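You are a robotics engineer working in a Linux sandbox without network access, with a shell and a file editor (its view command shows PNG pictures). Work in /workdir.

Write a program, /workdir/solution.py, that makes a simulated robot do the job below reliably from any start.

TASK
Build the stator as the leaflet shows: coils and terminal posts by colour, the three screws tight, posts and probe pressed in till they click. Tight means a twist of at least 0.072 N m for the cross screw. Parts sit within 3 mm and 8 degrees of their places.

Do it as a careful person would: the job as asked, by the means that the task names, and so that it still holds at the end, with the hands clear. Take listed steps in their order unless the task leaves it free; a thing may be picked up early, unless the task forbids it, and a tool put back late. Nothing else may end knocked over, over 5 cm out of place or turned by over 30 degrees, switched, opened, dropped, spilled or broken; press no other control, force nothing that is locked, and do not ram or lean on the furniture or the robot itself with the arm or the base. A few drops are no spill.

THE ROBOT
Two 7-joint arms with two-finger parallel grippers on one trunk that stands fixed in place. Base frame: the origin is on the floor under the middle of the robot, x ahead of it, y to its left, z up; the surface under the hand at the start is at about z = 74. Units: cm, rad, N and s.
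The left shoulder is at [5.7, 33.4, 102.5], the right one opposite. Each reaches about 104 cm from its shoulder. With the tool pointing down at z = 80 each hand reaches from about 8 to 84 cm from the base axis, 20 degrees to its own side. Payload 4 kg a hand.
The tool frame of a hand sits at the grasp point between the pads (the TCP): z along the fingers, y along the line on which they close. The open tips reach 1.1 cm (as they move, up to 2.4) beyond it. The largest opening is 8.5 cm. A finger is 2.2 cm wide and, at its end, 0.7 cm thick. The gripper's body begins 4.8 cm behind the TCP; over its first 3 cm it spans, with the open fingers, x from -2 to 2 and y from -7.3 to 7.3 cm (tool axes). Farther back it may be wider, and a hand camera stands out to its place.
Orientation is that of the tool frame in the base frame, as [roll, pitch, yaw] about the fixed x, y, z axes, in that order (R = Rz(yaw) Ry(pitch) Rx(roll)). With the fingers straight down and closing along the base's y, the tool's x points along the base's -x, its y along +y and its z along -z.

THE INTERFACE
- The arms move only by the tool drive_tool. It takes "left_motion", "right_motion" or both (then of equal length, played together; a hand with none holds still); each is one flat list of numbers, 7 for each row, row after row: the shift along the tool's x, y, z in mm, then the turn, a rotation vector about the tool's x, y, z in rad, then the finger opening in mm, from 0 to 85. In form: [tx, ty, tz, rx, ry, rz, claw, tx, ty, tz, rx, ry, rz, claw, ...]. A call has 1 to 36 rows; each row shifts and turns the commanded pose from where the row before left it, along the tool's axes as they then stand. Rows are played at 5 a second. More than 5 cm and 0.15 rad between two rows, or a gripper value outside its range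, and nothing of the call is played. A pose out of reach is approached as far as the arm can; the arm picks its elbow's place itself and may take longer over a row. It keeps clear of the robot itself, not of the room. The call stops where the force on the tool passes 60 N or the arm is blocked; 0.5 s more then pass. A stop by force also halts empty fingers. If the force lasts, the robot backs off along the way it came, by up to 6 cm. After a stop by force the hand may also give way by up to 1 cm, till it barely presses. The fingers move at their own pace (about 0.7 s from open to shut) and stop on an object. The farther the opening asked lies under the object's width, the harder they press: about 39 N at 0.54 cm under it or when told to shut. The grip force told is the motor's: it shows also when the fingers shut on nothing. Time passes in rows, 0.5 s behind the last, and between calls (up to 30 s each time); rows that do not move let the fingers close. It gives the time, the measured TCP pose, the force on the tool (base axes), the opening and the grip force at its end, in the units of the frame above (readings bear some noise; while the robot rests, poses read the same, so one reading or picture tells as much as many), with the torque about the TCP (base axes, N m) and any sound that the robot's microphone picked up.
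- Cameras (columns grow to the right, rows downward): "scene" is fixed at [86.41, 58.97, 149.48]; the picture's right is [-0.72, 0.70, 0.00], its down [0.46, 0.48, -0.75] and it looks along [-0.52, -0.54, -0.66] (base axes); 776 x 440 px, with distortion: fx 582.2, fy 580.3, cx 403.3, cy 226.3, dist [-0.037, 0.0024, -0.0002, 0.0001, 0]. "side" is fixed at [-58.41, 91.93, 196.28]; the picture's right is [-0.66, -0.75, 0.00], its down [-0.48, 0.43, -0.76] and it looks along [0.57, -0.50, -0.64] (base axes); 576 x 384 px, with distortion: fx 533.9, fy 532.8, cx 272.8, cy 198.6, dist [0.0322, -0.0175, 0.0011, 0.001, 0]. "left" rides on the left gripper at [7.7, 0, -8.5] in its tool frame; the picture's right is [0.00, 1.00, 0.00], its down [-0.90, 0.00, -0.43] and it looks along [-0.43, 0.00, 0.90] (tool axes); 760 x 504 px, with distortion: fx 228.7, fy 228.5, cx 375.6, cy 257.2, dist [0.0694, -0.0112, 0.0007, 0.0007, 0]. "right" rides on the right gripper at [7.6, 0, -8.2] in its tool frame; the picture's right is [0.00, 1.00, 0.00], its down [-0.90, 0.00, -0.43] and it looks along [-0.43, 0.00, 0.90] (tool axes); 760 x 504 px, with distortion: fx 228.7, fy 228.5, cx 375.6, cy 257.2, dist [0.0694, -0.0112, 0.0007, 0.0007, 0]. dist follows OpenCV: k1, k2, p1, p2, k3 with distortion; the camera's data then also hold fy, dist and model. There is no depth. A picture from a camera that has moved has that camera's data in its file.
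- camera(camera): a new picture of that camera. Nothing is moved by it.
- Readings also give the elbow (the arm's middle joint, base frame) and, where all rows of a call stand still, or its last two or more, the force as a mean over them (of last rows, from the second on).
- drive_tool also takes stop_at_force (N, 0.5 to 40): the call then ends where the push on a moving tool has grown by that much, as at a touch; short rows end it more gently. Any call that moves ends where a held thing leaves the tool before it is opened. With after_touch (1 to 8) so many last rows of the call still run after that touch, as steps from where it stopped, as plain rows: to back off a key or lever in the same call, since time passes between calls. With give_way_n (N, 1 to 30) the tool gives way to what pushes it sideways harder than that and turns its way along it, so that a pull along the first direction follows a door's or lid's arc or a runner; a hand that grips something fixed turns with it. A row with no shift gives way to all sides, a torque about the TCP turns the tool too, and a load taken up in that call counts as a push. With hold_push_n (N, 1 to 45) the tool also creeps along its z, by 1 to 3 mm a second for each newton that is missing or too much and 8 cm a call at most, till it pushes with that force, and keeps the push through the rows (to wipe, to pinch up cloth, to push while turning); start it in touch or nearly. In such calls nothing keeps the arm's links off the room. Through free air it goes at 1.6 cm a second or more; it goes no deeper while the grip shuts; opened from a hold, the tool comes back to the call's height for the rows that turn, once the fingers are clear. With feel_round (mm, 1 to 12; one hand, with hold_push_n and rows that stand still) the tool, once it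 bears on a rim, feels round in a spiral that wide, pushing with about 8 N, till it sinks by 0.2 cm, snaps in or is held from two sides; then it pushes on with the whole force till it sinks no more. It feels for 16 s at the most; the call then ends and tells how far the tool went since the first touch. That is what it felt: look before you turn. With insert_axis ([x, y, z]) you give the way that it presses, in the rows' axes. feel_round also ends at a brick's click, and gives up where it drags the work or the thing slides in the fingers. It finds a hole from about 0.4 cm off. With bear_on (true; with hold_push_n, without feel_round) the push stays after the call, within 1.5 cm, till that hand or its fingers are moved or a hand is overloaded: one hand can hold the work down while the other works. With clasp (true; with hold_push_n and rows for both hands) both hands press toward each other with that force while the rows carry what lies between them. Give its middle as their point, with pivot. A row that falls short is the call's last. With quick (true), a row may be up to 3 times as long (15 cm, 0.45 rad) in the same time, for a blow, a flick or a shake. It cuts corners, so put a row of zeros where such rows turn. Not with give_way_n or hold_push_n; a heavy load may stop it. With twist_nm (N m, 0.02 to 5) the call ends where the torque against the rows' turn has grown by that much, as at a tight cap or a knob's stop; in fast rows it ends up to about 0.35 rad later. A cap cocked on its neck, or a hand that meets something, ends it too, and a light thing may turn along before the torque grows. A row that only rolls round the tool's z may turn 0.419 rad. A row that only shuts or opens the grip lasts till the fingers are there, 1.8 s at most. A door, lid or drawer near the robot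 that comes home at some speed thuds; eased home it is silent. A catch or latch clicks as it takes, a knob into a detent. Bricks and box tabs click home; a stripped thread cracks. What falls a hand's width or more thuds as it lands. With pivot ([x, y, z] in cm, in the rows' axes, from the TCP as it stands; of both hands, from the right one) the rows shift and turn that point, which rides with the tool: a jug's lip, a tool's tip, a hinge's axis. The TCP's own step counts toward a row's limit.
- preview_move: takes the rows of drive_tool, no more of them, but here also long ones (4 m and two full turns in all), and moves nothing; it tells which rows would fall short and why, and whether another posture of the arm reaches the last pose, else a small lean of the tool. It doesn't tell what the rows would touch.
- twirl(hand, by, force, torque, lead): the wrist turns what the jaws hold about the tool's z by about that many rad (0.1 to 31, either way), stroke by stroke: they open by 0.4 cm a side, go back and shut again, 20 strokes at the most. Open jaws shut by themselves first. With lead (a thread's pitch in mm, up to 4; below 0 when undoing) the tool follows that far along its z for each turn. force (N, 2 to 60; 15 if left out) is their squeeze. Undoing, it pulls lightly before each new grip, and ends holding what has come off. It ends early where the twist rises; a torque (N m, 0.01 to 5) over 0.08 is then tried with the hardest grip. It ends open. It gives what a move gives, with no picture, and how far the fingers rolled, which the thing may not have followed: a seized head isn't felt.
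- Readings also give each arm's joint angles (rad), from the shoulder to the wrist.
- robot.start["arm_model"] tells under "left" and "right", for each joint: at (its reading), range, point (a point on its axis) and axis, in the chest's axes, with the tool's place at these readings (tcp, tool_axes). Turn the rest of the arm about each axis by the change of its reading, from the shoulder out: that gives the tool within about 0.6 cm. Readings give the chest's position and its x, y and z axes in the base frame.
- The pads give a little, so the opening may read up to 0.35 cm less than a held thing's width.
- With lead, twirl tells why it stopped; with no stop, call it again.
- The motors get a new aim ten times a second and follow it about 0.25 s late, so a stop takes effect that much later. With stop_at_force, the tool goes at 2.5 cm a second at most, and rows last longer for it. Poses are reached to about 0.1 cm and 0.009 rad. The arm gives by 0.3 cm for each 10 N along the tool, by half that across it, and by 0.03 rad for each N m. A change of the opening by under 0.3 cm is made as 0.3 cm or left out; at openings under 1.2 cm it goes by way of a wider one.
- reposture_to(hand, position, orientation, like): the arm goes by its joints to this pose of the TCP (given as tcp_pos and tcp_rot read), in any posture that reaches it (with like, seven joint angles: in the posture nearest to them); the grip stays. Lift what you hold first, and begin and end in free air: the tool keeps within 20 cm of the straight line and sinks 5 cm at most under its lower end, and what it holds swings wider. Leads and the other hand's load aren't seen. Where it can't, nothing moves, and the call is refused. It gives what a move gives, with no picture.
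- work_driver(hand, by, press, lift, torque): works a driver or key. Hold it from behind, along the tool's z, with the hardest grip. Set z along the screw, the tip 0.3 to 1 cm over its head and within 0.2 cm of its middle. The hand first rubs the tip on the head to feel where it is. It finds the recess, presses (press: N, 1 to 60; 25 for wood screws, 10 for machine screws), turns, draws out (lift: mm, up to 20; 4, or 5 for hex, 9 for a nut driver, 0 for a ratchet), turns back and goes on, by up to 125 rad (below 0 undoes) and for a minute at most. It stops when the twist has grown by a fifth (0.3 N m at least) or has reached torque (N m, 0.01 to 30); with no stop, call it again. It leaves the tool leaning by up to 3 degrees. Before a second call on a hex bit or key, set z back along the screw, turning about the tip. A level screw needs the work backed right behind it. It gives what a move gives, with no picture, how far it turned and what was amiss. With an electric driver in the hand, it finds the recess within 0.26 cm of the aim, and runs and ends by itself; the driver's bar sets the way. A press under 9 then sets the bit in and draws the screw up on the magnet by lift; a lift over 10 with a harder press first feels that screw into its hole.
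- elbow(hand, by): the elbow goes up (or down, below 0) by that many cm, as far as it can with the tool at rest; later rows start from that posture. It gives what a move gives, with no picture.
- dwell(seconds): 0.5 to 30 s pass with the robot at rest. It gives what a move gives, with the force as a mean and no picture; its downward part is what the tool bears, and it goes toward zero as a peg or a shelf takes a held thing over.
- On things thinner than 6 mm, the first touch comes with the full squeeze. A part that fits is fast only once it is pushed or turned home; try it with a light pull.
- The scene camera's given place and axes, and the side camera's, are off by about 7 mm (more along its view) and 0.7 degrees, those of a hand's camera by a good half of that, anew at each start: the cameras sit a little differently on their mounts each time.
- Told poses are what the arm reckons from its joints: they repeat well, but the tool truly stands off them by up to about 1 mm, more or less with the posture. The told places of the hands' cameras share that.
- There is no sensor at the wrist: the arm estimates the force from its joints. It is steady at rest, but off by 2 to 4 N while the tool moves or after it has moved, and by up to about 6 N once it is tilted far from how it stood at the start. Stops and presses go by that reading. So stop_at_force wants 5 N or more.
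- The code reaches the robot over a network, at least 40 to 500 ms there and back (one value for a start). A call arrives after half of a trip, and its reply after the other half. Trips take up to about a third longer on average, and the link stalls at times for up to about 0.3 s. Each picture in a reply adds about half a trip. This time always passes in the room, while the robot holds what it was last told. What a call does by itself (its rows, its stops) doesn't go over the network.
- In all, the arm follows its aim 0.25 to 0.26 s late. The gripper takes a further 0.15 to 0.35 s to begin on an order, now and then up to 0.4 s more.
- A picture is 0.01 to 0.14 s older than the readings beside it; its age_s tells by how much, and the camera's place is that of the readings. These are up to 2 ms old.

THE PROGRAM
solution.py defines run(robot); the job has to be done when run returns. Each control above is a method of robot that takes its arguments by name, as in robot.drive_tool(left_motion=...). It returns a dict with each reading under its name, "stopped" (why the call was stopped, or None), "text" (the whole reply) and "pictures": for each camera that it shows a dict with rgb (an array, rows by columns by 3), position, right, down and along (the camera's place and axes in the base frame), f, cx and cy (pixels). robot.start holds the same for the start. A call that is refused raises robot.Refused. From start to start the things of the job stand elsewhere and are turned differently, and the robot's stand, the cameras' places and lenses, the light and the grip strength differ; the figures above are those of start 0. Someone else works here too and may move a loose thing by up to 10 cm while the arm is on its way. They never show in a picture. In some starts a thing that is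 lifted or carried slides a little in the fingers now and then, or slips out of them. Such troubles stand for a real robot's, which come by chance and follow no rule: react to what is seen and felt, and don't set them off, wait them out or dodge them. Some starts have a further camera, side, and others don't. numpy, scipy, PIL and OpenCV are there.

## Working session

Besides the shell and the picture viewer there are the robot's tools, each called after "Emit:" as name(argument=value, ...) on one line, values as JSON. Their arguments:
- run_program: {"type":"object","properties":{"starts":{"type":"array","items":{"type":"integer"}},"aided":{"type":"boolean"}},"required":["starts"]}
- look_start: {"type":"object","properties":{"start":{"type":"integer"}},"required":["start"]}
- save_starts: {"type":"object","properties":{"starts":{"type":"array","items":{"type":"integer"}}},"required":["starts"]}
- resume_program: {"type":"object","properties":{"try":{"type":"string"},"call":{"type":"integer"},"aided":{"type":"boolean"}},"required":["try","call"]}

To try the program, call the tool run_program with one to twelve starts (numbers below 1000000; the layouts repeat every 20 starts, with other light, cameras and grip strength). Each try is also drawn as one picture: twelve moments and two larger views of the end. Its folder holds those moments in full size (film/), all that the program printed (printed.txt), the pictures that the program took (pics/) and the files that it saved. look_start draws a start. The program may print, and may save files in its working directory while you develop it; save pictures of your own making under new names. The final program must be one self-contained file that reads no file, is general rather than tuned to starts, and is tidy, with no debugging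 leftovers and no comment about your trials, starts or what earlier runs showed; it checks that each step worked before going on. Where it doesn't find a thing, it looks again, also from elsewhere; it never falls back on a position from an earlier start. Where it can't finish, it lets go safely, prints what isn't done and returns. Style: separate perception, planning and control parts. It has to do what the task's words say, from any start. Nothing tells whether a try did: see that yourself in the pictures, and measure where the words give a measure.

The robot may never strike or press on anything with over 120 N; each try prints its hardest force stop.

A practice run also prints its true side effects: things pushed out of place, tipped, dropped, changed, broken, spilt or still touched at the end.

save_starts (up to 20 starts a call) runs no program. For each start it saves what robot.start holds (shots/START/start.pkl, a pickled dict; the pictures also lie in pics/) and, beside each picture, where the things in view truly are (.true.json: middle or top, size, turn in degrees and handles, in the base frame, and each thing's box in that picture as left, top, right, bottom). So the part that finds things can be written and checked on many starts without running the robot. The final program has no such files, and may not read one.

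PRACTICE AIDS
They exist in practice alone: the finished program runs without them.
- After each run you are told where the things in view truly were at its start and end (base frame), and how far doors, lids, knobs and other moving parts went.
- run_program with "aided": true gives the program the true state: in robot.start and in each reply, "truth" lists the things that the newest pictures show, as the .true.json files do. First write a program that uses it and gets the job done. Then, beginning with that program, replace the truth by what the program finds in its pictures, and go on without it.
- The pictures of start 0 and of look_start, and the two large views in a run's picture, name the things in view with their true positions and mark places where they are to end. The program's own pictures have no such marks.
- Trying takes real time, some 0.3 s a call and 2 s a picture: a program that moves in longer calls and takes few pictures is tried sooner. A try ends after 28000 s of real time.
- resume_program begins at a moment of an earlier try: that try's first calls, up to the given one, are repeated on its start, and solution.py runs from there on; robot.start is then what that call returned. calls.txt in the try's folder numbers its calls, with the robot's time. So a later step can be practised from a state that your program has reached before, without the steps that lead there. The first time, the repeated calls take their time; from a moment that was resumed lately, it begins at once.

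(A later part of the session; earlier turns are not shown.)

```bash
cd /workdir; cat src/42_lookout.py src/44_handler.py
```

```text
SURVEY = ((38, 12), (62, 12), (62, 42), (36, 45))


class Lookout:
    """Takes the hands' cameras to where things can be seen."""

    def __init__(self, mover):
        self.mover, self.rig, self.scene = mover, mover.rig, mover.scene
        self.hint, self.visits, self.inspections, self.deadline = None, Counter(), 0, np.inf

    def survey(self):
        """Looks over the bench with both hands' cameras and calibrates them."""
        views = []
        for arm in self.rig.arms:
            arm.glide(raised(arm.pose, max(105 - arm.pose[2, 3], 0)), claw=2.0)
        for arm, side in zip(self.rig.arms, (1, -1)):
            for x, y in SURVEY:
                self.mover.send(arm, shift(x, side * y, 105) @ frame(DOWN))
                views.append(arm.look())
            calibrate_colours(views[-4:])
            calibrate_by_pads(views[-4::2])
        self.scene.things.clear()
        self.scene.find_leaflet(views)
        self.scene.take_in(views, BIG_TO_SMALL)
        housing, levels = self.find(HOUSING)[0], []
        for arm in self.rig.arms[::-1]:
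            levels.append(self.feel_bench(arm))
            stances = viewpoints(arm, self.mover.planner(arm), housing.middle + 4 * UP, 12)
            close = [self.view_from(stance) for stance in views_all_round(stances, arm.joints[6])]
            housing.pose = calibrate_by_housing(close, raised(housing.pose, levels[-1] - housing.pose[2, 3]))
            note("calibrated", arm.name, arm.mount.error, housing.pose[:3, 3], np.degrees(yaw_of(housing.pose)), len(close))
        self.scene.bench, self.scene.surveyed = np.mean(levels), True
        self.scene.find_leaflet(views)

    def feel_bench(self, arm):
        """The height at which an arm's fingertips meet the bench."""
        tip, housing = fingertip(arm.gap) * UP, self.scene.housing.middle
        for spot in self.mover.over_bare_bench(arm, tip, lambda spots: distance(spots, housing)
                                               + 0.3 * distance(spots, arm.kinematics.shoulder)):
            height = arm.touch(shift(*spot - apply(arm.pose, tip)) @ arm.pose, 1.0, -1.2)
            note("bench", arm.name, spot, round(height, 2), arm.gap)
            arm.rise(HOVER)
            if abs(height) < 0.7:
                return spot[2] + height
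        raise Setback("the bench can't be felt")

    def view_from(self, stance):
        self.mover.go_over(stance, 0)
        return stance.arm.look()

    def look_at(self, target, depth, side=None):
        """A view down on a point, if possible from one of three sides, else from the handiest."""
        stances = [replace(stance, cost=stance.cost + 10 * (side not in (None, k // 4))) for arm in self.rig.arms
                   for k, stance in enumerate(viewpoints(arm, self.mover.planner(arm), target, depth))]
        return self.view_from(self.mover.handiest(stances))

    def search(self, kind, looks, enough):
        """Looks about the bench, beginning near the hint, until there is enough of a kind."""
        spots = grid(np.arange(26, 90, 14), np.arange(-70, 71, 14), self.scene.bench)
        spots = spots[self.scene.on_bench(spots, 6) > 0.3]
        hint = spots.mean(0) if self.hint is None else self.hint
        for _ in range(looks):
            if enough():
                return
            spot = min(spots, key=lambda spot: distance(spot, hint) + 45 * self.visits[tuple(spot)])
            self.visits[tuple(spot)] += 1
            try:
                view = self.look_at(spot, 18, sum(self.visits.values()) % 3)
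            except Setback:
                continue
            self.scene.take_in([view], [kind, *self.scene.missing()])
            note("searched", kind.name, spot, [(t.middle, round(t.score, 2)) for t in self.scene.loose(kind)])

    def find(self, kind):
        """The things of a kind that lie about; at least one."""
        self.search(kind, 80, lambda: self.scene.loose(kind) or self.rig.clock > self.deadline)
        if not self.scene.loose(kind) or self.rig.clock > self.deadline:
            raise Missing(f"no {kind.name} is to be had")
        return self.scene.loose(kind)

    def follow(self, thing):
        """Looks for a thing that has got away."""
        self.hint, self.visits = thing.middle, Counter()
        others = self.scene.loose(thing.kind)[:self.scene.wanted(thing.kind) - 1]
        self.scene.things = [other for other in self.scene.things if other.kind is not thing.kind] + others
        self.search(thing.kind, 8, lambda: thing.kind not in self.scene.missing())

    def confirm(self, view, thing):
        """Finds a thing again in a close view, or else notes where it was expected. Missing things may be there too."""
        found = self.scene.check(view, thing)
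        self.scene.take_in([view], self.scene.missing())
        if not found:
            self.hint = thing.middle
        return found

    def inspect(self, thing):
        """Takes a close look at a thing, from another side each time. Tells whether it is there."""
        self.inspections += 1
        return self.confirm(self.look_at(thing.middle, 12, self.inspections % 3), thing)

    def review_housing(self):
        """Looks at the housing from above, once more if it has been moved."""
        for depth in (16, 12):
            if not self.scene.check_housing(self.look_at(self.scene.housing.middle + 4 * UP, depth)):
                break

    def check_load(self, arm):
        """Sees how a coil or the ring sits in the fingers, and gives the view past it."""
        view, kind = arm.look(), arm.load.kind
        found = in_fingers(view, kind, arm.load.pose)
        note("in hand", kind.name, round(found.share, 2), apply(found.pose, kind.middle) - arm.load.middle, rotation_between(arm.load.pose, found.pose) * 57.3)
        if found.share < 0.35:
            raise Setback(f"the {kind.name} sits badly in the fingers")
        arm.load.pose = found.pose
        note_truth(self.rig, arm.held)
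        return view.behind(arm.held.solids)

    def check_housing(self, view):
        old = self.scene.housing.pose
        if self.scene.check_housing(view):
            raise Setback("the housing has been moved")
        note("housing", (self.scene.housing.pose - old)[:3, 3], self.scene.ring and self.scene.ring.pose[:2, 3])

    def check_seat(self, arm, kind, seat):
        """Looks at a part just let go at its seat. Gives None if it lies there, else the pose that it has."""
        for side in (None, 0, 1, 2):
            try:
                view = arm.look() if side is None else self.look_at(self.scene.housing.middle + 5 * UP, 10, side)
            except Setback:
                continue
            self.scene.check_housing(view.behind(placed(self.scene.housing.pose @ seat, kind.solids)))
            pose = self.scene.housing.pose @ seat
            found = in_seat(view, kind, pose)
            off = inverse(pose) @ found.pose
            note("seated", round(found.share, 2), apply(off, kind.middle) - kind.middle, rotation_between(pose, found.pose) * 57.3)
            note_truth(self.rig, Thing(kind, pose))
            if found.share > 0.5:
                height, tilt = apply(off, kind.middle)[2] - kind.middle[2], angle_between(off[:3, 2], UP)
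                slack = 1 if kind is RING else 2
                return None if height < 0.45 * slack and tilt < 0.06 * slack else found.pose
        raise Lost(Thing(kind, self.scene.housing.pose @ seat))


class Handler:
    """Takes things up, passes them from hand to hand and sets them down."""

    def __init__(self, lookout):
        self.lookout, self.mover, self.rig, self.scene = lookout, lookout.mover, lookout.rig, lookout.scene
        self.homes, self.meeting = {}, None

    def plan_transfer(self, things, goals, into=None):
        """The best way to bring one of some things to one of some goals, by either arm, or None."""
        plans = []
        for arm, thing in itertools.product(self.rig.arms, things):
            planner, shoulder = self.mover.planner(arm, thing), arm.kinematics.shoulder
            picks = (plan_picks(arm, planner, thing, any_grasps(thing, shoulder))
                     or plan_picks(arm, planner, thing, end_grasps(thing, shoulder)))
            plans.append(plan_placing(picks[:12], self.mover.planner(arm, into or thing), goals))
        return self.mover.handiest(plans)

    def spare_poses(self, thing, rest):
        """Poses for a thing on free bench, where both arms reach well and have room."""
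        spots = self.scene.free_spots(4)
        reach = np.max([distance(spots, arm.kinematics.shoulder) for arm in self.rig.arms], 0)
        costs = (3 * ramp(np.abs(reach - 52), 6, 30) + ramp(room_from(self.scene.solids(), spots + 4 * UP), 14, 3)
                 + 0.5 * self.scene.risk(spots + HOVER * UP) + 0.01 * distance(spots, thing.middle))
        poses = np.array([upright(*spot, yaw) @ rest for spot in spots[np.argsort(costs)[::3]]
                          for yaw in np.arange(6) * np.pi / 3])
        return poses[self.scene.has_room(thing.kind, poses)][:30]

    def pick(self, plan):
        """Takes a thing up. Gives False, with the hand empty, if it isn't as planned or isn't gripped."""
        arm, thing, grasp = plan.arm, plan.thing, plan.grasp
        planned = thing.pose @ grasp.tool
        arm.grip(grasp.opening)
        self.mover.send(arm, raised(planned, HOVER), plan.first)
        if not self.lookout.confirm(arm.look(), thing):
            note("NOT THERE", thing.kind.name, thing.middle)
            return False
        if grasp.lengthwise and apart(planned, thing.pose @ grasp.tool)[1] > np.pi / 2:
            thing.pose = about(thing.middle, turn(z=np.pi)) @ thing.pose
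        tool = thing.pose @ grasp.tool
        length, angle = apart(planned, tool)
        note("pick", thing.kind.name, arm.name, thing.middle, round(thing.score, 2), np.round([length, angle, grasp.width, grasp.cost], 2), len(thing.tried))
        as_planned = length < 2 and angle < 0.3 and plan_picks(arm, self.mover.planner(arm, thing), thing, [grasp])
        thing.tried += (tool,)
        if not as_planned:
            return False
        self.homes.setdefault(thing.kind, thing.pose)
        if not self.take(arm, thing, grasp):
            return False
        self.scene.things.remove(thing)
        arm.rise(CARRY)
        return True

    def take(self, arm, thing, grasp):
        """Goes down to a thing from above it and grips it, or else goes up again. Tells which."""
        tool = thing.pose @ grasp.tool
        arm.glide(raised(tool, HOVER - 1))
        if grasp.low:
            arm.glide(tool @ shift(z=-4.5), 1.5)
            height = arm.touch(tool, 0.8, -0.7, -tool[:3, 2])
            if grasp.sidle and height < 0.35:
                way = unit(tool[:3, 0] * [1, 1, 0]) * np.sign(apply(inverse(grasp.tool), thing.kind.middle)[0])
                arm.glide(shift(*grasp.sidle * way) @ arm.pose, 0.1, stop_at_force=6)
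        else:
            if not arm.glide(tool, 1.0, stop_at_force=9)["stopped"]:
                arm.settle(tool)
            height = arm.pose[2, 3] - tool[2, 3]
        offset = (inverse(tool) @ arm.pose)[:3, 3] * [1, 0, not grasp.low]
        gripped = height < 0.35 and arm.close_on(grasp)
        note("gripped", gripped, round(height, 2), arm.gap, arm.force)
        if not gripped:
            arm.grip(grasp.opening)
            arm.glide(tool @ shift(z=-4.5), 1.5)
            arm.glide(raised(tool, HOVER))
            return False
        arm.load = Thing(thing.kind, shift(*-offset) @ inverse(grasp.tool))
        return True

    @staticmethod
    def let_go(arm, play):
        arm.load = None
        arm.grip(arm.gap + play)

    def put_down(self, arm, poses):
        """Sets the load down on the bench in the best of some poses. Tells whether any is in reach."""
        tools = [arm.tool_for(pose) for pose in poses]
        stance = tools and plan_stance(arm, self.mover.planner(arm), tools, arm.gap + 1, CARRY)
        if not stance or not np.isfinite(stance.cost):
            return False
        self.mover.go_over(stance, CARRY)
        height = arm.touch(stance.tool, 1.2, -0.6)
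        note("put down", round(height, 2), arm.held.middle)
        if height > 2.2:
            arm.rise(HOVER - height)
            raise Setback(f"something is in the way of the {arm.load.kind.name}")
        thing, by_head = Thing(arm.load.kind, stance.tool @ arm.load.pose, views=4), arm.holds_head
        self.let_go(arm, 1.1)
        arm.glide(arm.pose @ shift(z=-3), 1.5)
        arm.glide(raised(stance.tool, HOVER))
        if by_head or height > 0.9:
            self.lookout.follow(thing)
        else:
            self.scene.things.append(thing)
        return True

    def set_aside(self, arm):
        """Lays the load down on free bench."""
        if arm.load.kind is SCREWDRIVER and arm.holds_head:
            arm = self.pass_back(arm)
        for rest in restings(arm.load.kind, arm.holds_head):
            if self.put_down(arm, self.spare_poses(arm.held, rest)):
                return
        raise Setback(f"there is no room for the {arm.load.kind.name}")

    def shed(self, arm):
        """Lowers the load as it is held, if possible over free bench, and lets go. Gives the thing."""
        spots = self.scene.free_spots(5)
        with contextlib.suppress(Refusal):
            self.mover.skim(arm, spots[np.argsort(distance(spots, arm.held.middle))[:60:5]])
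        arm.glide(raised(arm.pose, self.scene.bench - arm.pose[2, 3]), 0.5, stop_at_force=6)
        thing = arm.held
        self.let_go(arm, 1.5)
        arm.rise(HOVER)
        return thing

    def move(self, thing, poses):
        """Tries to move a thing to one of some poses on the bench. Tells whether a way for that is known."""
        plan = self.plan_transfer([thing], poses)
        if plan and self.pick(plan) and not self.put_down(plan.arm, [poses[plan.goal]]):
            self.set_aside(plan.arm)
        return plan is not None

    def restage(self, things):
        """Moves one of some things to where both hands can get at it, standing a coil up if that can be done."""
        def moved(thing):
            rests = restings(thing.kind, thing.kind.peg and thing.stands)
            return any(self.move(thing, self.spare_poses(thing, rest)) for rest in rests)

        if not any(moved(thing) for thing in things):
            thing = things[self.lookout.inspections % len(things)]
            if self.lookout.inspect(thing) and not moved(thing):
                thing.tried = ()
                if not (thing.kind.peg and thing.stands):
                    self.drag(thing)

    def drag(self, thing):
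        """Draws a thing that can't be gripped where it lies into the open, with shut fingertips on top of it."""
        balls = place_balls(thing.pose, thing.kind.balls)[0]
        tops = balls[:, :3] + balls[:, 3:] * UP
        top, others = tops[tops[:, 2] > tops[:, 2].max() - 0.1].mean(0), self.scene.solids(thing)
        ways = circle(3.0, 36, 0)
        room = sum(np.minimum(room_from(others, balls[:, :3] + part * ways[:, None]).min(1), 5) for part in (0.4, 1))
        way = ways[np.argmax(room - 0.3 * self.scene.risk(top + ways) - 0.02 * np.linalg.norm(top + ways, axis=1))]
        stances = (self.mover.handiest(plan_poke(arm, self.mover.planner(arm, thing), top + part * way,
                                                 fingertip(0) * UP, 0, 4, np.arctan2(way[1], way[0]))
                                       for arm in self.rig.arms) for part in (0, 0.15, 0.25))
        stance = next(filter(None, stances), None)
        self.mover.go_over(stance, 4)
        arm = stance.arm
        arm.grip(0)
        height = arm.touch(stance.tool, 1.5, self.scene.bench - top[2] - 0.3)
        if top[2] + height < self.scene.bench + 0.25:
            self.scene.marks.append(replace(thing))
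        else:
            arm.glide(shift(*way - 0.1 * UP) @ arm.pose, 1.0)
        note("dragged", thing.kind.name, thing.middle, round(height, 2), way, arm.pose[:3, 3] - stance.tool[:3, 3], arm.force)
        arm.rise(HOVER)
        self.lookout.inspect(thing)

    def free_hands(self):
        """Draws the hands up out of whatever they were at, and empties them."""
        for arm in self.rig.arms:
            if arm.pose[2, 2] < -0.5 and arm.pose[2, 3] < 103:
                arm.rise(4)
        for arm in self.rig.arms:
            if arm.load:
                self.set_aside(arm)

    def take_by_head(self, kind, holds):
        """Gets a peg into a hand by one of some (arm, head grasp), and gives that arm.

        A lying peg is stood up by the other hand; one that lies awkwardly is first laid elsewhere.
        """
        if not holds:
            raise Setback(f"no hand reaches the place for the {kind.name}")
        bearable = min(head.cost for _, head in holds) + 3
        for _ in range(8):
            things = self.lookout.find(kind)
            options = [(pick, head) for thing in things for arm, head in holds
                       for pick in self.plan_first_grip(thing, arm, head)[:1]]
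            plan, head = min(options, key=lambda option: option[0].cost, default=(None, None))
            if not plan or plan.cost > bearable:
                self.restage(things)
                bearable = np.inf
            elif self.pick(plan):
                return plan.arm if plan.thing.stands else self.pass_on(plan.arm, head)
        raise Setback(f"the {kind.name} couldn't be picked up")

    def plan_first_grip(self, thing, arm, head):
        """The picks by which a peg can come into a head grasp of an arm."""
        if thing.stands:
            return plan_picks(arm, self.mover.planner(arm, thing), thing, spun(head))
        grasps = [replace(grasp, cost=grasp.cost + head.cost)
                  for grasp in waist_grasps(thing, arm.other.kinematics.shoulder)]
        return plan_picks(arm.other, self.mover.planner(arm.other, thing), thing, grasps)

    def meeting_spots(self):
        """Places in the air, each with its risk."""
        spots = np.array([(x, y, self.scene.bench + z) for x in (36, 44, 51, 58, 64) for y in (-22, -11, 0, 11, 22)
                          for z in (9, 13.5, 16.5, 21)])
        return np.c_[spots, self.scene.risk(spots)]

    def pass_on(self, giver, head):
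        """Stands a peg up and lets the other hand take it by the head. Gives that arm."""
        taker, kind = giver.other, giver.load.kind
        waist = Grasp(inverse(giver.load.pose), giver.gap, giver.gap + 1.4, slack=0.1)
        meeting = self.meeting = plan_meeting(giver, self.mover.planner(giver), taker, self.mover.planner(taker),
                                              kind, waist, head, self.meeting_spots())
        if not meeting:
            raise Setback("the hands find no place to meet")
        self.mover.go_over(meeting.level, 0)
        taker.grip(head.opening)
        self.mover.travel(taker, raised(meeting.above.tool, HOVER), meeting.above.posture)
        self.hand_over(giver, taker, head, giver.held.pose @ inverse(meeting.pose) @ meeting.above.tool)
        return taker

    def pass_back(self, giver):
        """Undoes the last handover, though the peg may have slid since. Gives the arm that then holds it."""
        taker, meeting = giver.other, self.meeting
        tool = giver.tool_for(meeting.pose)
        tool = raised(tool, max(meeting.above.tool[2, 3] - tool[2, 3], 0))
        self.mover.send(giver, tool, meeting.above.posture)
        giver.settle(tool)
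        taker.grip(meeting.waist.opening)
        waiting = meeting.level.tool @ shift(z=-BACK_OFF)
        self.mover.travel(taker, waiting, taker.kinematics.solve(waiting, meeting.level.posture)[0][0])
        self.hand_over(giver, taker, meeting.waist, meeting.level.tool)
        return taker

    def hand_over(self, giver, taker, grasp, tool):
        """The taker, which waits short of a tool pose, goes there and takes the giver's load by a grasp."""
        waiting = taker.pose
        taker.glide(tool @ shift(z=-BACK_OFF), 1.5)
        met = taker.glide(tool, 0.6, stop_at_force=7)["stopped"]
        if not met:
            taker.settle(tool)
        pose = inverse(taker.pose) @ giver.held.pose
        if apart(taker.pose, tool)[0] > 0.35 or not taker.close_on(grasp):
            note("HANDOVER FAILED", met, taker.gap)
            taker.grip(grasp.opening)
            taker.glide(waiting, 1.5)
            raise Setback("the handover failed")
        note("taker gap", taker.gap, bool(met), taker.force, giver.force)
        pose[1, 3] = 0
        back_off = HOVER if giver.holds_head else BACK_OFF
        taker.load = Thing(giver.load.kind, pose)
        self.let_go(giver, 1.2)
        giver.glide(giver.pose @ shift(z=-back_off), 1.5)
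```

```bash
cd /workdir; cat src/50_job.py; cat dev/hooks.py; cat dev/build.py
```

```text
# ======================================================================================
# The job
# ======================================================================================

TRIES, PATIENCE = 8, 1500.0
PRESS_FORCES = (20, 28, 36, 45)
TIGHT, THREAD_TURN, THREAD_LENGTH = 0.15, 38.0, 0.5


def nudge(count):
    """Nothing at the first try, then small shifts to all sides."""
    return shift(*polar(0.13 * min(count, 1), 2.4 * count))


class Job:
    """The leaflet's steps. Each can be begun anew after a setback."""

    def __init__(self, robot):
        self.rig, self.scene = Rig(robot), Scene()
        self.mover = Mover(self.rig, self.scene)
        self.lookout = Lookout(self.mover)
        self.handler = Handler(self.lookout)
        self.pegs, self.clicks_before, self.turned = {}, {}, Counter()

    def steps(self):
        steps = [("finding the parts", self.lookout.survey)]
        steps += [(f"{colour} coils", partial(self.fit_coils, colour)) for colour in POCKETS]
        steps.append(("ring", self.fit_ring))
        steps += [(f"screw {k}", partial(self.fit_screw, hole)) for k, hole in enumerate(SCREW_HOLES, 1)]
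        steps += [(f"tightening screw {k}", partial(self.tighten, hole)) for k, hole in enumerate(SCREW_HOLES, 1)]
        steps.append(("laying the screwdriver down", self.lay_driver_down))
        steps += [(hole.kind.name, partial(self.fit_till_click, hole)) for hole in CLICK_HOLES]
        return steps + [("putting the screwdriver back", self.put_back_driver)]

    def attempt(self, name, work):
        """Tells whether a step gets done within its tries. Things are sought for as long as patience lasts."""
        self.lookout.deadline = self.rig.clock + PATIENCE
        for _ in range(TRIES):
            try:
                work()
                return True
            except Setback as setback:
                print(f"{name}: {setback}")
                note("SETBACK", name, setback)
                self.recover(setback)
                if isinstance(setback, Missing):
                    break
        return False

    def recover(self, setback):
        """Empties the hands and looks at what may have changed."""
        lost = None
        for count in range(5):
            lost = setback.thing if isinstance(setback, Lost) else lost
            try:
                for arm in self.rig.arms:
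                    if arm.load and count > 1:
                        lost = self.handler.shed(arm)
                self.handler.free_hands()
                if lost:
                    self.lookout.follow(lost)
                if self.scene.loose(HOUSING):
                    self.lookout.review_housing()
                return
            except Setback as another:
                note("SETBACK in recovery", another)
                setback = another

    def finish(self):
        """Lets go of what is still held, low over the bench if there's no better way, and clears the hands."""
        for arm in self.rig.arms:
            with contextlib.suppress(Setback):
                if arm.load:
                    self.handler.shed(arm)
        for arm in self.rig.arms:
            with contextlib.suppress(Setback):
                self.mover.park(arm)

    # ---- Coils and ring ----

    def fit_coils(self, colour):
        seats = [upright(0, 0, COIL_SEAT, angle) for angle in POCKETS[colour]]
        while self.scene.wanted(COILS[colour]):
            free = [seat for seat in seats if not any(np.allclose(seat, part.pose) for part in self.scene.fitted)]
            self.set_in(COILS[colour], free, self.lower_coil)

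    def fit_ring(self):
        if self.scene.wanted(RING):
            self.set_in(RING, [shift(z=PILLAR_TOP)], self.lower_ring)

    def bring(self, kind, seats):
        """Holds a part above one of its seats. One that has toppled or is out of the way is set up anew first."""
        for _ in range(8):
            things, housing = self.lookout.find(kind), self.scene.housing
            goals = [housing.pose @ seat for seat in seats]
            plan = self.handler.plan_transfer([thing for thing in things if thing.stands], goals, housing)
            if not plan:
                self.handler.restage(things)
            elif self.handler.pick(plan):
                self.mover.send(plan.arm, raised(plan.arm.tool_for(goals[plan.goal]), HOVER), plan.last)
                return plan
        raise Setback(f"the {kind.name} couldn't be picked up")

    def set_in(self, kind, seats, lower):
        """Lowers a part into a seat and sees that it lies there, even if it fell; else it is lifted and tried again."""
        plan = self.bring(kind, seats)
        arm, seat = plan.arm, seats[plan.goal]
        for count in range(7):
            above = raised(arm.tool_for(self.scene.housing.pose @ seat), HOVER)
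            with contextlib.suppress(Lost):
                self.lookout.check_housing(self.lookout.check_load(arm))
                if lower(arm, self.scene.housing.pose @ seat @ nudge(count)):
                    self.handler.let_go(arm, 0.5)
            if not arm.load:
                arm.rise(above[2, 3] - arm.pose[2, 3])
                found = self.lookout.check_seat(arm, kind, seat)
                self.scene.fitted.append(Thing(kind, seat))
                if found is None:
                    return
                grasp = replace(plan.grasp, opening=plan.grasp.width + 0.8)
                arm.grip(grasp.opening)
                self.mover.send(arm, raised(found @ grasp.tool, HOVER))
                if not self.handler.take(arm, Thing(kind, found), grasp):
                    raise Setback(f"the {kind.name} sits badly and can't be gripped")
                self.scene.fitted.pop()
            arm.rise(above[2, 3] - arm.pose[2, 3])
        raise Setback(f"the {kind.name} won't go into its place")

    @staticmethod
    def lower_coil(arm, pose):
        """Tells whether it gets into its pocket. A fingertip may meet the next coil; then it falls the last bit."""
        entry, tool = arm.tool_for(pose @ shift(x=-0.1)), arm.tool_for(pose @ shift(x=0.03))
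        arm.glide(raised(entry, HOVER - 1))
        arm.settle(raised(entry, HOVER - 1))
        arm.glide(raised(entry, 1.75), 0.5, stop_at_force=8)
        note("entered", (arm.pose - entry)[:3, 3], arm.force)
        if arm.pose[2, 3] - tool[2, 3] > 2.05:
            return False
        arm.glide(raised(tool, 1.7), 0.3, stop_at_force=8)
        arm.glide(raised(tool, -0.3), 0.3, stop_at_force=7)
        note("lowered", (arm.pose - tool)[:3, 3], arm.force)
        return True

    @staticmethod
    def lower_ring(arm, pose):
        """Tells whether it gets down over the coils' pins."""
        height = arm.touch(arm.tool_for(pose), 1.5, -0.3)
        note("lowered", (arm.pose - arm.tool_for(pose))[:3, 3], arm.force)
        return height < 0.5

    # ---- Screws, posts and probe ----

    def insert(self, hole):
        """Stands a peg in its hole. One that slips away right above may have fallen in."""
        peg, holds = hole.kind.peg, []
        hover = max(hole.depth, peg.length - peg.neck) + 2
        for arm, lean in itertools.product(self.rig.arms, rad([0, 8, -8, 16, -16])):
            head = head_grasp(peg, lean)
            tools = [self.scene.seat(hole) @ grasp.tool for grasp in spun(head)]
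            cost = head.cost + plan_stance(arm, self.mover.planner(arm), tools, head.width + 0.6, hover).cost
            holds += [(arm, replace(head, cost=cost))] if np.isfinite(cost) else []
        arm = self.handler.take_by_head(hole.kind, holds)
        tools = [self.scene.seat(hole) @ grasp.tool for grasp in spun(Grasp(inverse(arm.load.pose), 0, 0), 24)]
        stance = plan_stance(arm, self.mover.planner(arm), tools, arm.gap + 0.6, hover)
        self.clicks_before[hole] = self.rig.clicks
        try:
            self.mover.go_over(stance, hover)
            self.find_hole(arm, hole, hover)
            self.handler.let_go(arm, 0.6)
        except Lost as lost:
            if distance(lost.thing.middle, self.scene.seat(hole)[:3, 3]) > 4:
                raise
        self.pegs[hole] = Thing(hole.kind, inverse(self.scene.housing.pose) @ self.scene.seat(hole))
        self.scene.fitted.append(self.pegs[hole])
        arm.rise(max(stance.tool[2, 3] + hover - arm.pose[2, 3], 0))

    def find_hole(self, arm, hole, hover):
        for count in range(4):
            self.lookout.check_housing(arm.look().behind(arm.held.solids))
            note_truth(self.rig, arm.held)
            seat = self.scene.seat(hole) @ nudge(count)
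            tool = arm.tool_for(along(UP, seat[:3, 3], arm.held.pose[:3, 0]))
            if self.lower_peg(arm, tool, hole.depth):
                return
            arm.rise(tool[2, 3] + hover - arm.pose[2, 3])
        raise Setback(f"the {hole.kind.name} won't go into its hole")

    @staticmethod
    def lower_peg(arm, tool, depth):
        """Tells whether it comes to bear deep in its hole, at once or after feeling round."""
        height = arm.touch(tool, depth + 0.6, -0.8)
        note("inserted", (arm.pose - tool)[:3, 3], arm.force)
        if height < 0.27:
            return height > -0.7
        felt = arm.push(8, 3, feel_round=4)["stopped"] or ""
        height = arm.pose[2, 3] - tool[2, 3]
        note("felt", (arm.pose - tool)[:3, 3], arm.force)
        return (-0.7 < height < depth - (0.15 if "held from two sides" in felt else 0.45)
                and distance(arm.pose[:3, 3], tool[:3, 3]) < 0.55)

    def finger_on(self, hole):
        """Sets shut fingertips on the head of a peg, which is first put into its hole. Gives the arm."""
        if hole not in self.pegs:
            self.insert(hole)
        top, proud = apply(self.scene.seat(hole), hole.kind.peg.length * UP), 0.15
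        stance = self.mover.handiest(plan_poke(arm, self.mover.planner(arm), top + proud * UP, fingertip(0) * UP, 0,
                                               hole.depth + 2) for arm in self.rig.arms)
        self.mover.go_over(stance, hole.depth + 2)
        stance.arm.grip(0)
        height = stance.arm.touch(stance.tool, hole.depth + 0.3, -0.9) + proud
        note("head at", hole.kind.name, round(height, 2), stance.arm.force, round(stance.cost, 2))
        if height < -0.55:
            self.scene.fitted.remove(self.pegs.pop(hole))
            raise Lost(Thing(hole.kind, self.scene.seat(hole)))
        return stance.arm

    def fit_screw(self, hole):
        self.finger_on(hole).rise(3)

    def fit_till_click(self, hole):
        arm = self.finger_on(hole)
        for force in PRESS_FORCES:
            if self.rig.clicks == self.clicks_before[hole]:
                arm.push(force, 12, give_way_n=2)
                note("pushed", force, arm.pose[:3, 3], arm.force)
        arm.rise(3)
        if self.rig.clicks == self.clicks_before[hole]:
            raise Setback(f"the {hole.kind.name} didn't click")

    # ---- The screwdriver ----

    def head_of(self, hole):
        """The top of a screw, as far as it has been driven."""
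        sunk = THREAD_LENGTH * min(self.turned[hole] / THREAD_TURN, 1)
        return apply(self.scene.housing.pose, hole.tip + (PILLAR_TOP + SCREW.length - sunk) * UP)

    def take_driver(self, holes):
        """Gets the driver into the hand that can hold it most upright over some screws."""
        head, holds = head_grasp(DRIVER, 0), []
        for arm in self.rig.arms:
            cost = max(plan_poke(arm, self.mover.planner(arm), self.head_of(hole), inverse(head.tool)[:3, 3],
                                 head.width, 2.5).cost for hole in holes)
            holds += [(arm, replace(head, cost=cost))] if np.isfinite(cost) else []
        return self.handler.take_by_head(SCREWDRIVER, holds)

    def gauge_driver(self, arm):
        """Finds the driver's tip over free bench, and sets the driver straight where it has tipped in the grip."""
        def costs(spots):
            return distance(spots, arm.pose[:3, 3]) + 18 * self.scene.risk(spots + DRIVER.length / 2 * UP)

        for spot in self.mover.over_bare_bench(arm, arm.load.pose[:3, 3], costs):
            for straighten in (False, True):
                if not self.find_tip(arm, spot, straighten):
                    break
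                if abs(arm.load.pose[0, 3]) < 0.8:
                    return
        raise Setback("the screwdriver doesn't sit straight in the hand")

    @staticmethod
    def find_tip(arm, spot, straighten=False):
        """Finds the tip's depth by touch and its offset by sight. While it rests, the hand can move over it."""
        height = arm.touch(shift(*spot - arm.held.pose[:3, 3]) @ arm.pose, 1.5, -1.5)
        arm.load.pose = shift(z=height) @ arm.load.pose
        if straighten:
            goal = arm.pose @ shift(x=arm.load.pose[0, 3])
            arm.drive([arm.pose] * 2 + between(arm.pose, goal, 8) + [goal] * 2, hold_push_n=8)
            arm.load.pose = shift(z=arm.load.pose[2, 3]) @ frame(DOWN)
        arm.rise(3)
        found = bit_in_view(arm.look(), arm.load.pose)
        note("bit", round(height, 2), round(found.share, 2), found.pose[:3, 3], arm.gap)
        if found.share > 0.65:
            arm.load.pose = found.pose
        return found.share > 0.65 and abs(height) < 1.3

    def set_driver_on(self, arm, hole):
        """Holds the driver's tip just over a screw's head. Tells whether the way there was free."""
        tip = arm.load.pose[:3, 3]
        stance = plan_poke(arm, self.mover.planner(arm), self.head_of(hole), tip, arm.gap, 2.5)
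        self.mover.go_over(stance, 2.5)
        self.lookout.check_housing(arm.look().behind(arm.held.solids))
        tool = shift(*(self.head_of(hole) + 0.6 * UP - apply(stance.tool, tip))) @ stance.tool
        if arm.glide(tool, 1.0, stop_at_force=9)["stopped"]:
            arm.rise(2)
            return False
        arm.settle(tool)
        note("aim", arm.held.pose[:3, 3], "lean", round(np.degrees(angle_between(arm.pose[:3, 2], -UP)), 1), arm.joints)
        note_truth(self.rig, Thing(SCREWS, self.scene.seat(hole)))
        return True

    def drive_screw(self, arm, hole):
        """Tells whether the screw has twice in a row resisted the twist."""
        resisted = 0
        for _ in range(8):
            reply = self.rig.call("work_driver", hand=arm.name, by=60, press=10, lift=4, torque=TIGHT)
            self.turned[hole] += reply.get("turned") or 0
            resisted = resisted + 1 if "twist" in (reply["stopped"] or "") else 0
            if resisted == 2 or reply["stopped"] and not resisted:
                break
        arm.rise(2)
        return resisted == 2

    def driver_hand(self):
        """The arm that holds the driver ready for work, or None."""
        return next((arm for arm in self.rig.arms if arm.load and arm.load.kind is SCREWDRIVER and arm.holds_head),
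                    None)

    def tighten(self, hole):
        """A screw that resists before it has been run down is tried a second time, with the driver set on anew."""
        if not self.driver_hand():
            self.handler.free_hands()
            self.take_driver(SCREW_HOLES[SCREW_HOLES.index(hole):])
        arm, proofs = self.driver_hand(), 0
        for count in range(12):
            if count % 2 == 0:
                self.gauge_driver(arm)
            if self.set_driver_on(arm, hole) and self.drive_screw(arm, hole):
                proofs += 1
                if proofs == 2 or self.turned[hole] > 0.6 * THREAD_TURN:
                    return
        raise Setback("the screw doesn't get tight")

    def lay_driver_down(self):
        if self.driver_hand():
            self.handler.put_down(self.handler.pass_back(self.driver_hand()), [self.handler.homes[SCREWDRIVER]])
        self.handler.free_hands()

    def put_back_driver(self):
        home = Thing(SCREWDRIVER, self.handler.homes[SCREWDRIVER])
        for _ in range(6):
            driver = self.lookout.find(SCREWDRIVER)[0]
            if not self.lookout.inspect(driver):
                continue
            angle = angle_between(driver.pose[:3, 2], home.pose[:3, 2])
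            note("driver home", round(distance(driver.middle, home.middle), 2), round(angle, 2))
            if distance(driver.middle, home.middle) < 3.5 and angle < 0.35:
                return
            if not self.handler.move(driver, [home.pose]):
                self.handler.restage([driver])
        raise Setback("the screwdriver isn't back in its place")


def run(robot):
    job = Job(robot)
    steps = job.steps()
    steps = restore(job, steps)
    while steps and job.attempt(*steps[0]):
        steps.pop(0)
        checkpoint(job, steps)
    job.finish()
    print("Not done: " + ", ".join(name for name, _ in steps) if steps else "The stator is built.")


import pickle as _pickle
np.set_printoptions(precision=2, suppress=True, linewidth=200)
_count = [0, 0, 0.0]
_log = open("log.txt", "w", buffering=1)
_hops = open("hops.txt", "w", buffering=1)
def note(*a): print(f"[{_count[1]} t={_count[2]:.0f} v{_count[0]}]", *a, file=_log)
_call = Rig.call
def _logged(self, control, **arguments):
    _before = _count[2], np.abs(getattr(self, arguments["hand"]).joints - arguments["like"]).max() if control == "reposture_to" else 0
    try:
        reply = _call(self, control, **arguments)
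    except Refusal as e:
        note(f"   {control} REFUSED {str(e)[:24]}", arguments.get("hand"), np.array(arguments.get("like", [])), *[a.joints for a in self.arms])
        raise
    except Lost as e:
        _count[1] += 1; note("   LOST in", control, e.thing.kind.name, e.thing.middle, [a.gap for a in self.arms])
        raise
    _count[1] += 1; _count[2] = reply.get("clock") or _count[2]
    self.last = reply
    if control == "reposture_to":
        a = getattr(self, arguments["hand"])
        print(_count[1], round(_count[2] - _before[0], 1), round(_before[1], 2), round(np.abs(a.joints - arguments["like"]).max(), 2), a.load and a.load.kind.name, a.pose[:3, 3], file=_hops)
    extra = [l for l in reply["text"].splitlines() if l.strip() and not re.match(r"(clock|left_|right_|chest|(left|right) joints allow)", l)]
    extra = [l for l in extra if not reply["stopped"] or reply["stopped"] not in l]
    if control != "camera" and (reply["stopped"] or extra):
        note(f"   {control}: {str(reply['stopped']).split('; the commanded')[0]} | {' '.join(extra)[:420]}")
    return reply
Rig.call = _logged
_look = Arm.look
def _saving(self):
    view = _look(self)
    _count[0] += 1
    r = self.rig.last
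    pic = dict(r["pictures"][self.name])
    pic["rgb"] = cv2.imencode(".png", pic["rgb"])[1]
    hands = [(view.tool, view.gap), (self.other.pose, self.other.gap)]
    _pickle.dump(dict(pic=pic, hands=hands, error=self.mount.error.copy(), gains=self.mount.gains, truth=r.get("truth"), arm=self.name, joints=[a.joints for a in self.rig.arms], call=_count[1]), open(f"v{_count[0]:03d}.pkl", "wb"))
    return view
Arm.look = _saving
_KINDS = {k.name: k for k in [LEAFLET, *BIG_TO_SMALL]}
_STATE = None
def _plain(t): return t and {**t.__dict__, "kind": t.kind.name}
def _thing(d): return d and Thing(**{**d, "kind": _KINDS[d["kind"]]})
_HOLES = SCREW_HOLES + CLICK_HOLES
def note_truth(rig, thing):
    ts = [t for t in rig.last.get("truth") or [] if thing.kind.name.split()[-1] in t["name"] and distance(t["centre"], thing.middle) < 3]
    if ts:
        t = min(ts, key=lambda t: np.linalg.norm(t["centre"] - thing.middle))
        note("   truth", t["name"], np.array(t["centre"]) - thing.middle, "tilt", t["tilt"])
def checkpoint(job, steps=()):
    sc, h = job.scene, job.handler
    m = h.meeting and {**h.meeting.__dict__, **{k: {**getattr(h.meeting, k).__dict__} for k in ("waist", "level", "head", "above")}}
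    for k in ("level", "above") if m else (): m[k]["arm"] = m[k]["arm"].name
    state = dict(things=[_plain(t) for t in sc.things], fitted=[_plain(t) for t in sc.fitted], bare=np.packbits(sc.bare), bench=sc.bench, count=_count[:],
                 arms=[dict(error=a.mount.error, gains=a.mount.gains, readings=a.mount.readings[-8:], load=_plain(a.load), claw=a.claw) for a in job.rig.arms],
                 left=len(steps), pegs={_HOLES.index(k): sc.fitted.index(v) for k, v in job.pegs.items()}, turned={_HOLES.index(k): v for k, v in job.turned.items()},
                 homes={k.name: v for k, v in h.homes.items()}, meeting=m)
    _pickle.dump(state, open(f"cp_{_count[1]}.pkl", "wb"))
    note("CHECKPOINT next:", steps[0][0] if steps else "-")
def restore(job, steps):
    if not _STATE: return steps
    import base64, zlib
    state = _pickle.loads(zlib.decompress(base64.b64decode(_STATE))); sc = job.scene
    sc.things, sc.fitted = [[_thing(d) for d in state[k]] for k in ("things", "fitted")]
    sc.bare = np.unpackbits(state["bare"])[:sc.bare.size].reshape(sc.bare.shape).astype(bool); sc.bench = state["bench"]; sc.surveyed = True
    _count[1:] = state["count"][1:]
    for a, d in zip(job.rig.arms, state["arms"]):
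        a.mount.error, a.mount.gains, a.mount.readings, a.load, a.claw = d["error"], d["gains"], d["readings"], _thing(d["load"]), d["claw"]
    job.pegs = {_HOLES[k]: sc.fitted[v] for k, v in state.get("pegs", {}).items()}
    job.turned.update({_HOLES[k]: v for k, v in state.get("turned", {}).items()})
    job.handler.homes = {_KINDS[k]: v for k, v in state.get("homes", {}).items()}
    m = state.get("meeting")
    if m:
        for k in ("level", "above"): m[k] = Stance(**{**m[k], "arm": getattr(job.rig, m[k]["arm"])})
        job.handler.meeting = Meeting(**{**m, "waist": Grasp(**m["waist"]), "head": Grasp(**m["head"])})
    return steps[len(steps) - state.get("left", len(steps) - len(sc.fitted) - 1):]
"""build.py dev [extra.py ...] [cp=runs/X/cp_N.pkl] | final: writes solution.py"""
import sys,glob,base64,zlib
mode=sys.argv[1]
files=sorted(glob.glob('/workdir/src/*.py'))
if mode=='dev': files+=['/workdir/dev/hooks.py']+[a for a in sys.argv[2:] if a.endswith('.py')]
text=''.join(open(f).read() for f in files)
for a in sys.argv[2:]:
    if a.startswith('cp='): text+='_STATE = %r\n'%base64.b64encode(zlib.compress(open(a[3:],'rb').read()))
compile(text,'solution.py','exec')
open('/workdir/solution.py','w').write(text)
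print(len(text.splitlines()),'lines')
```

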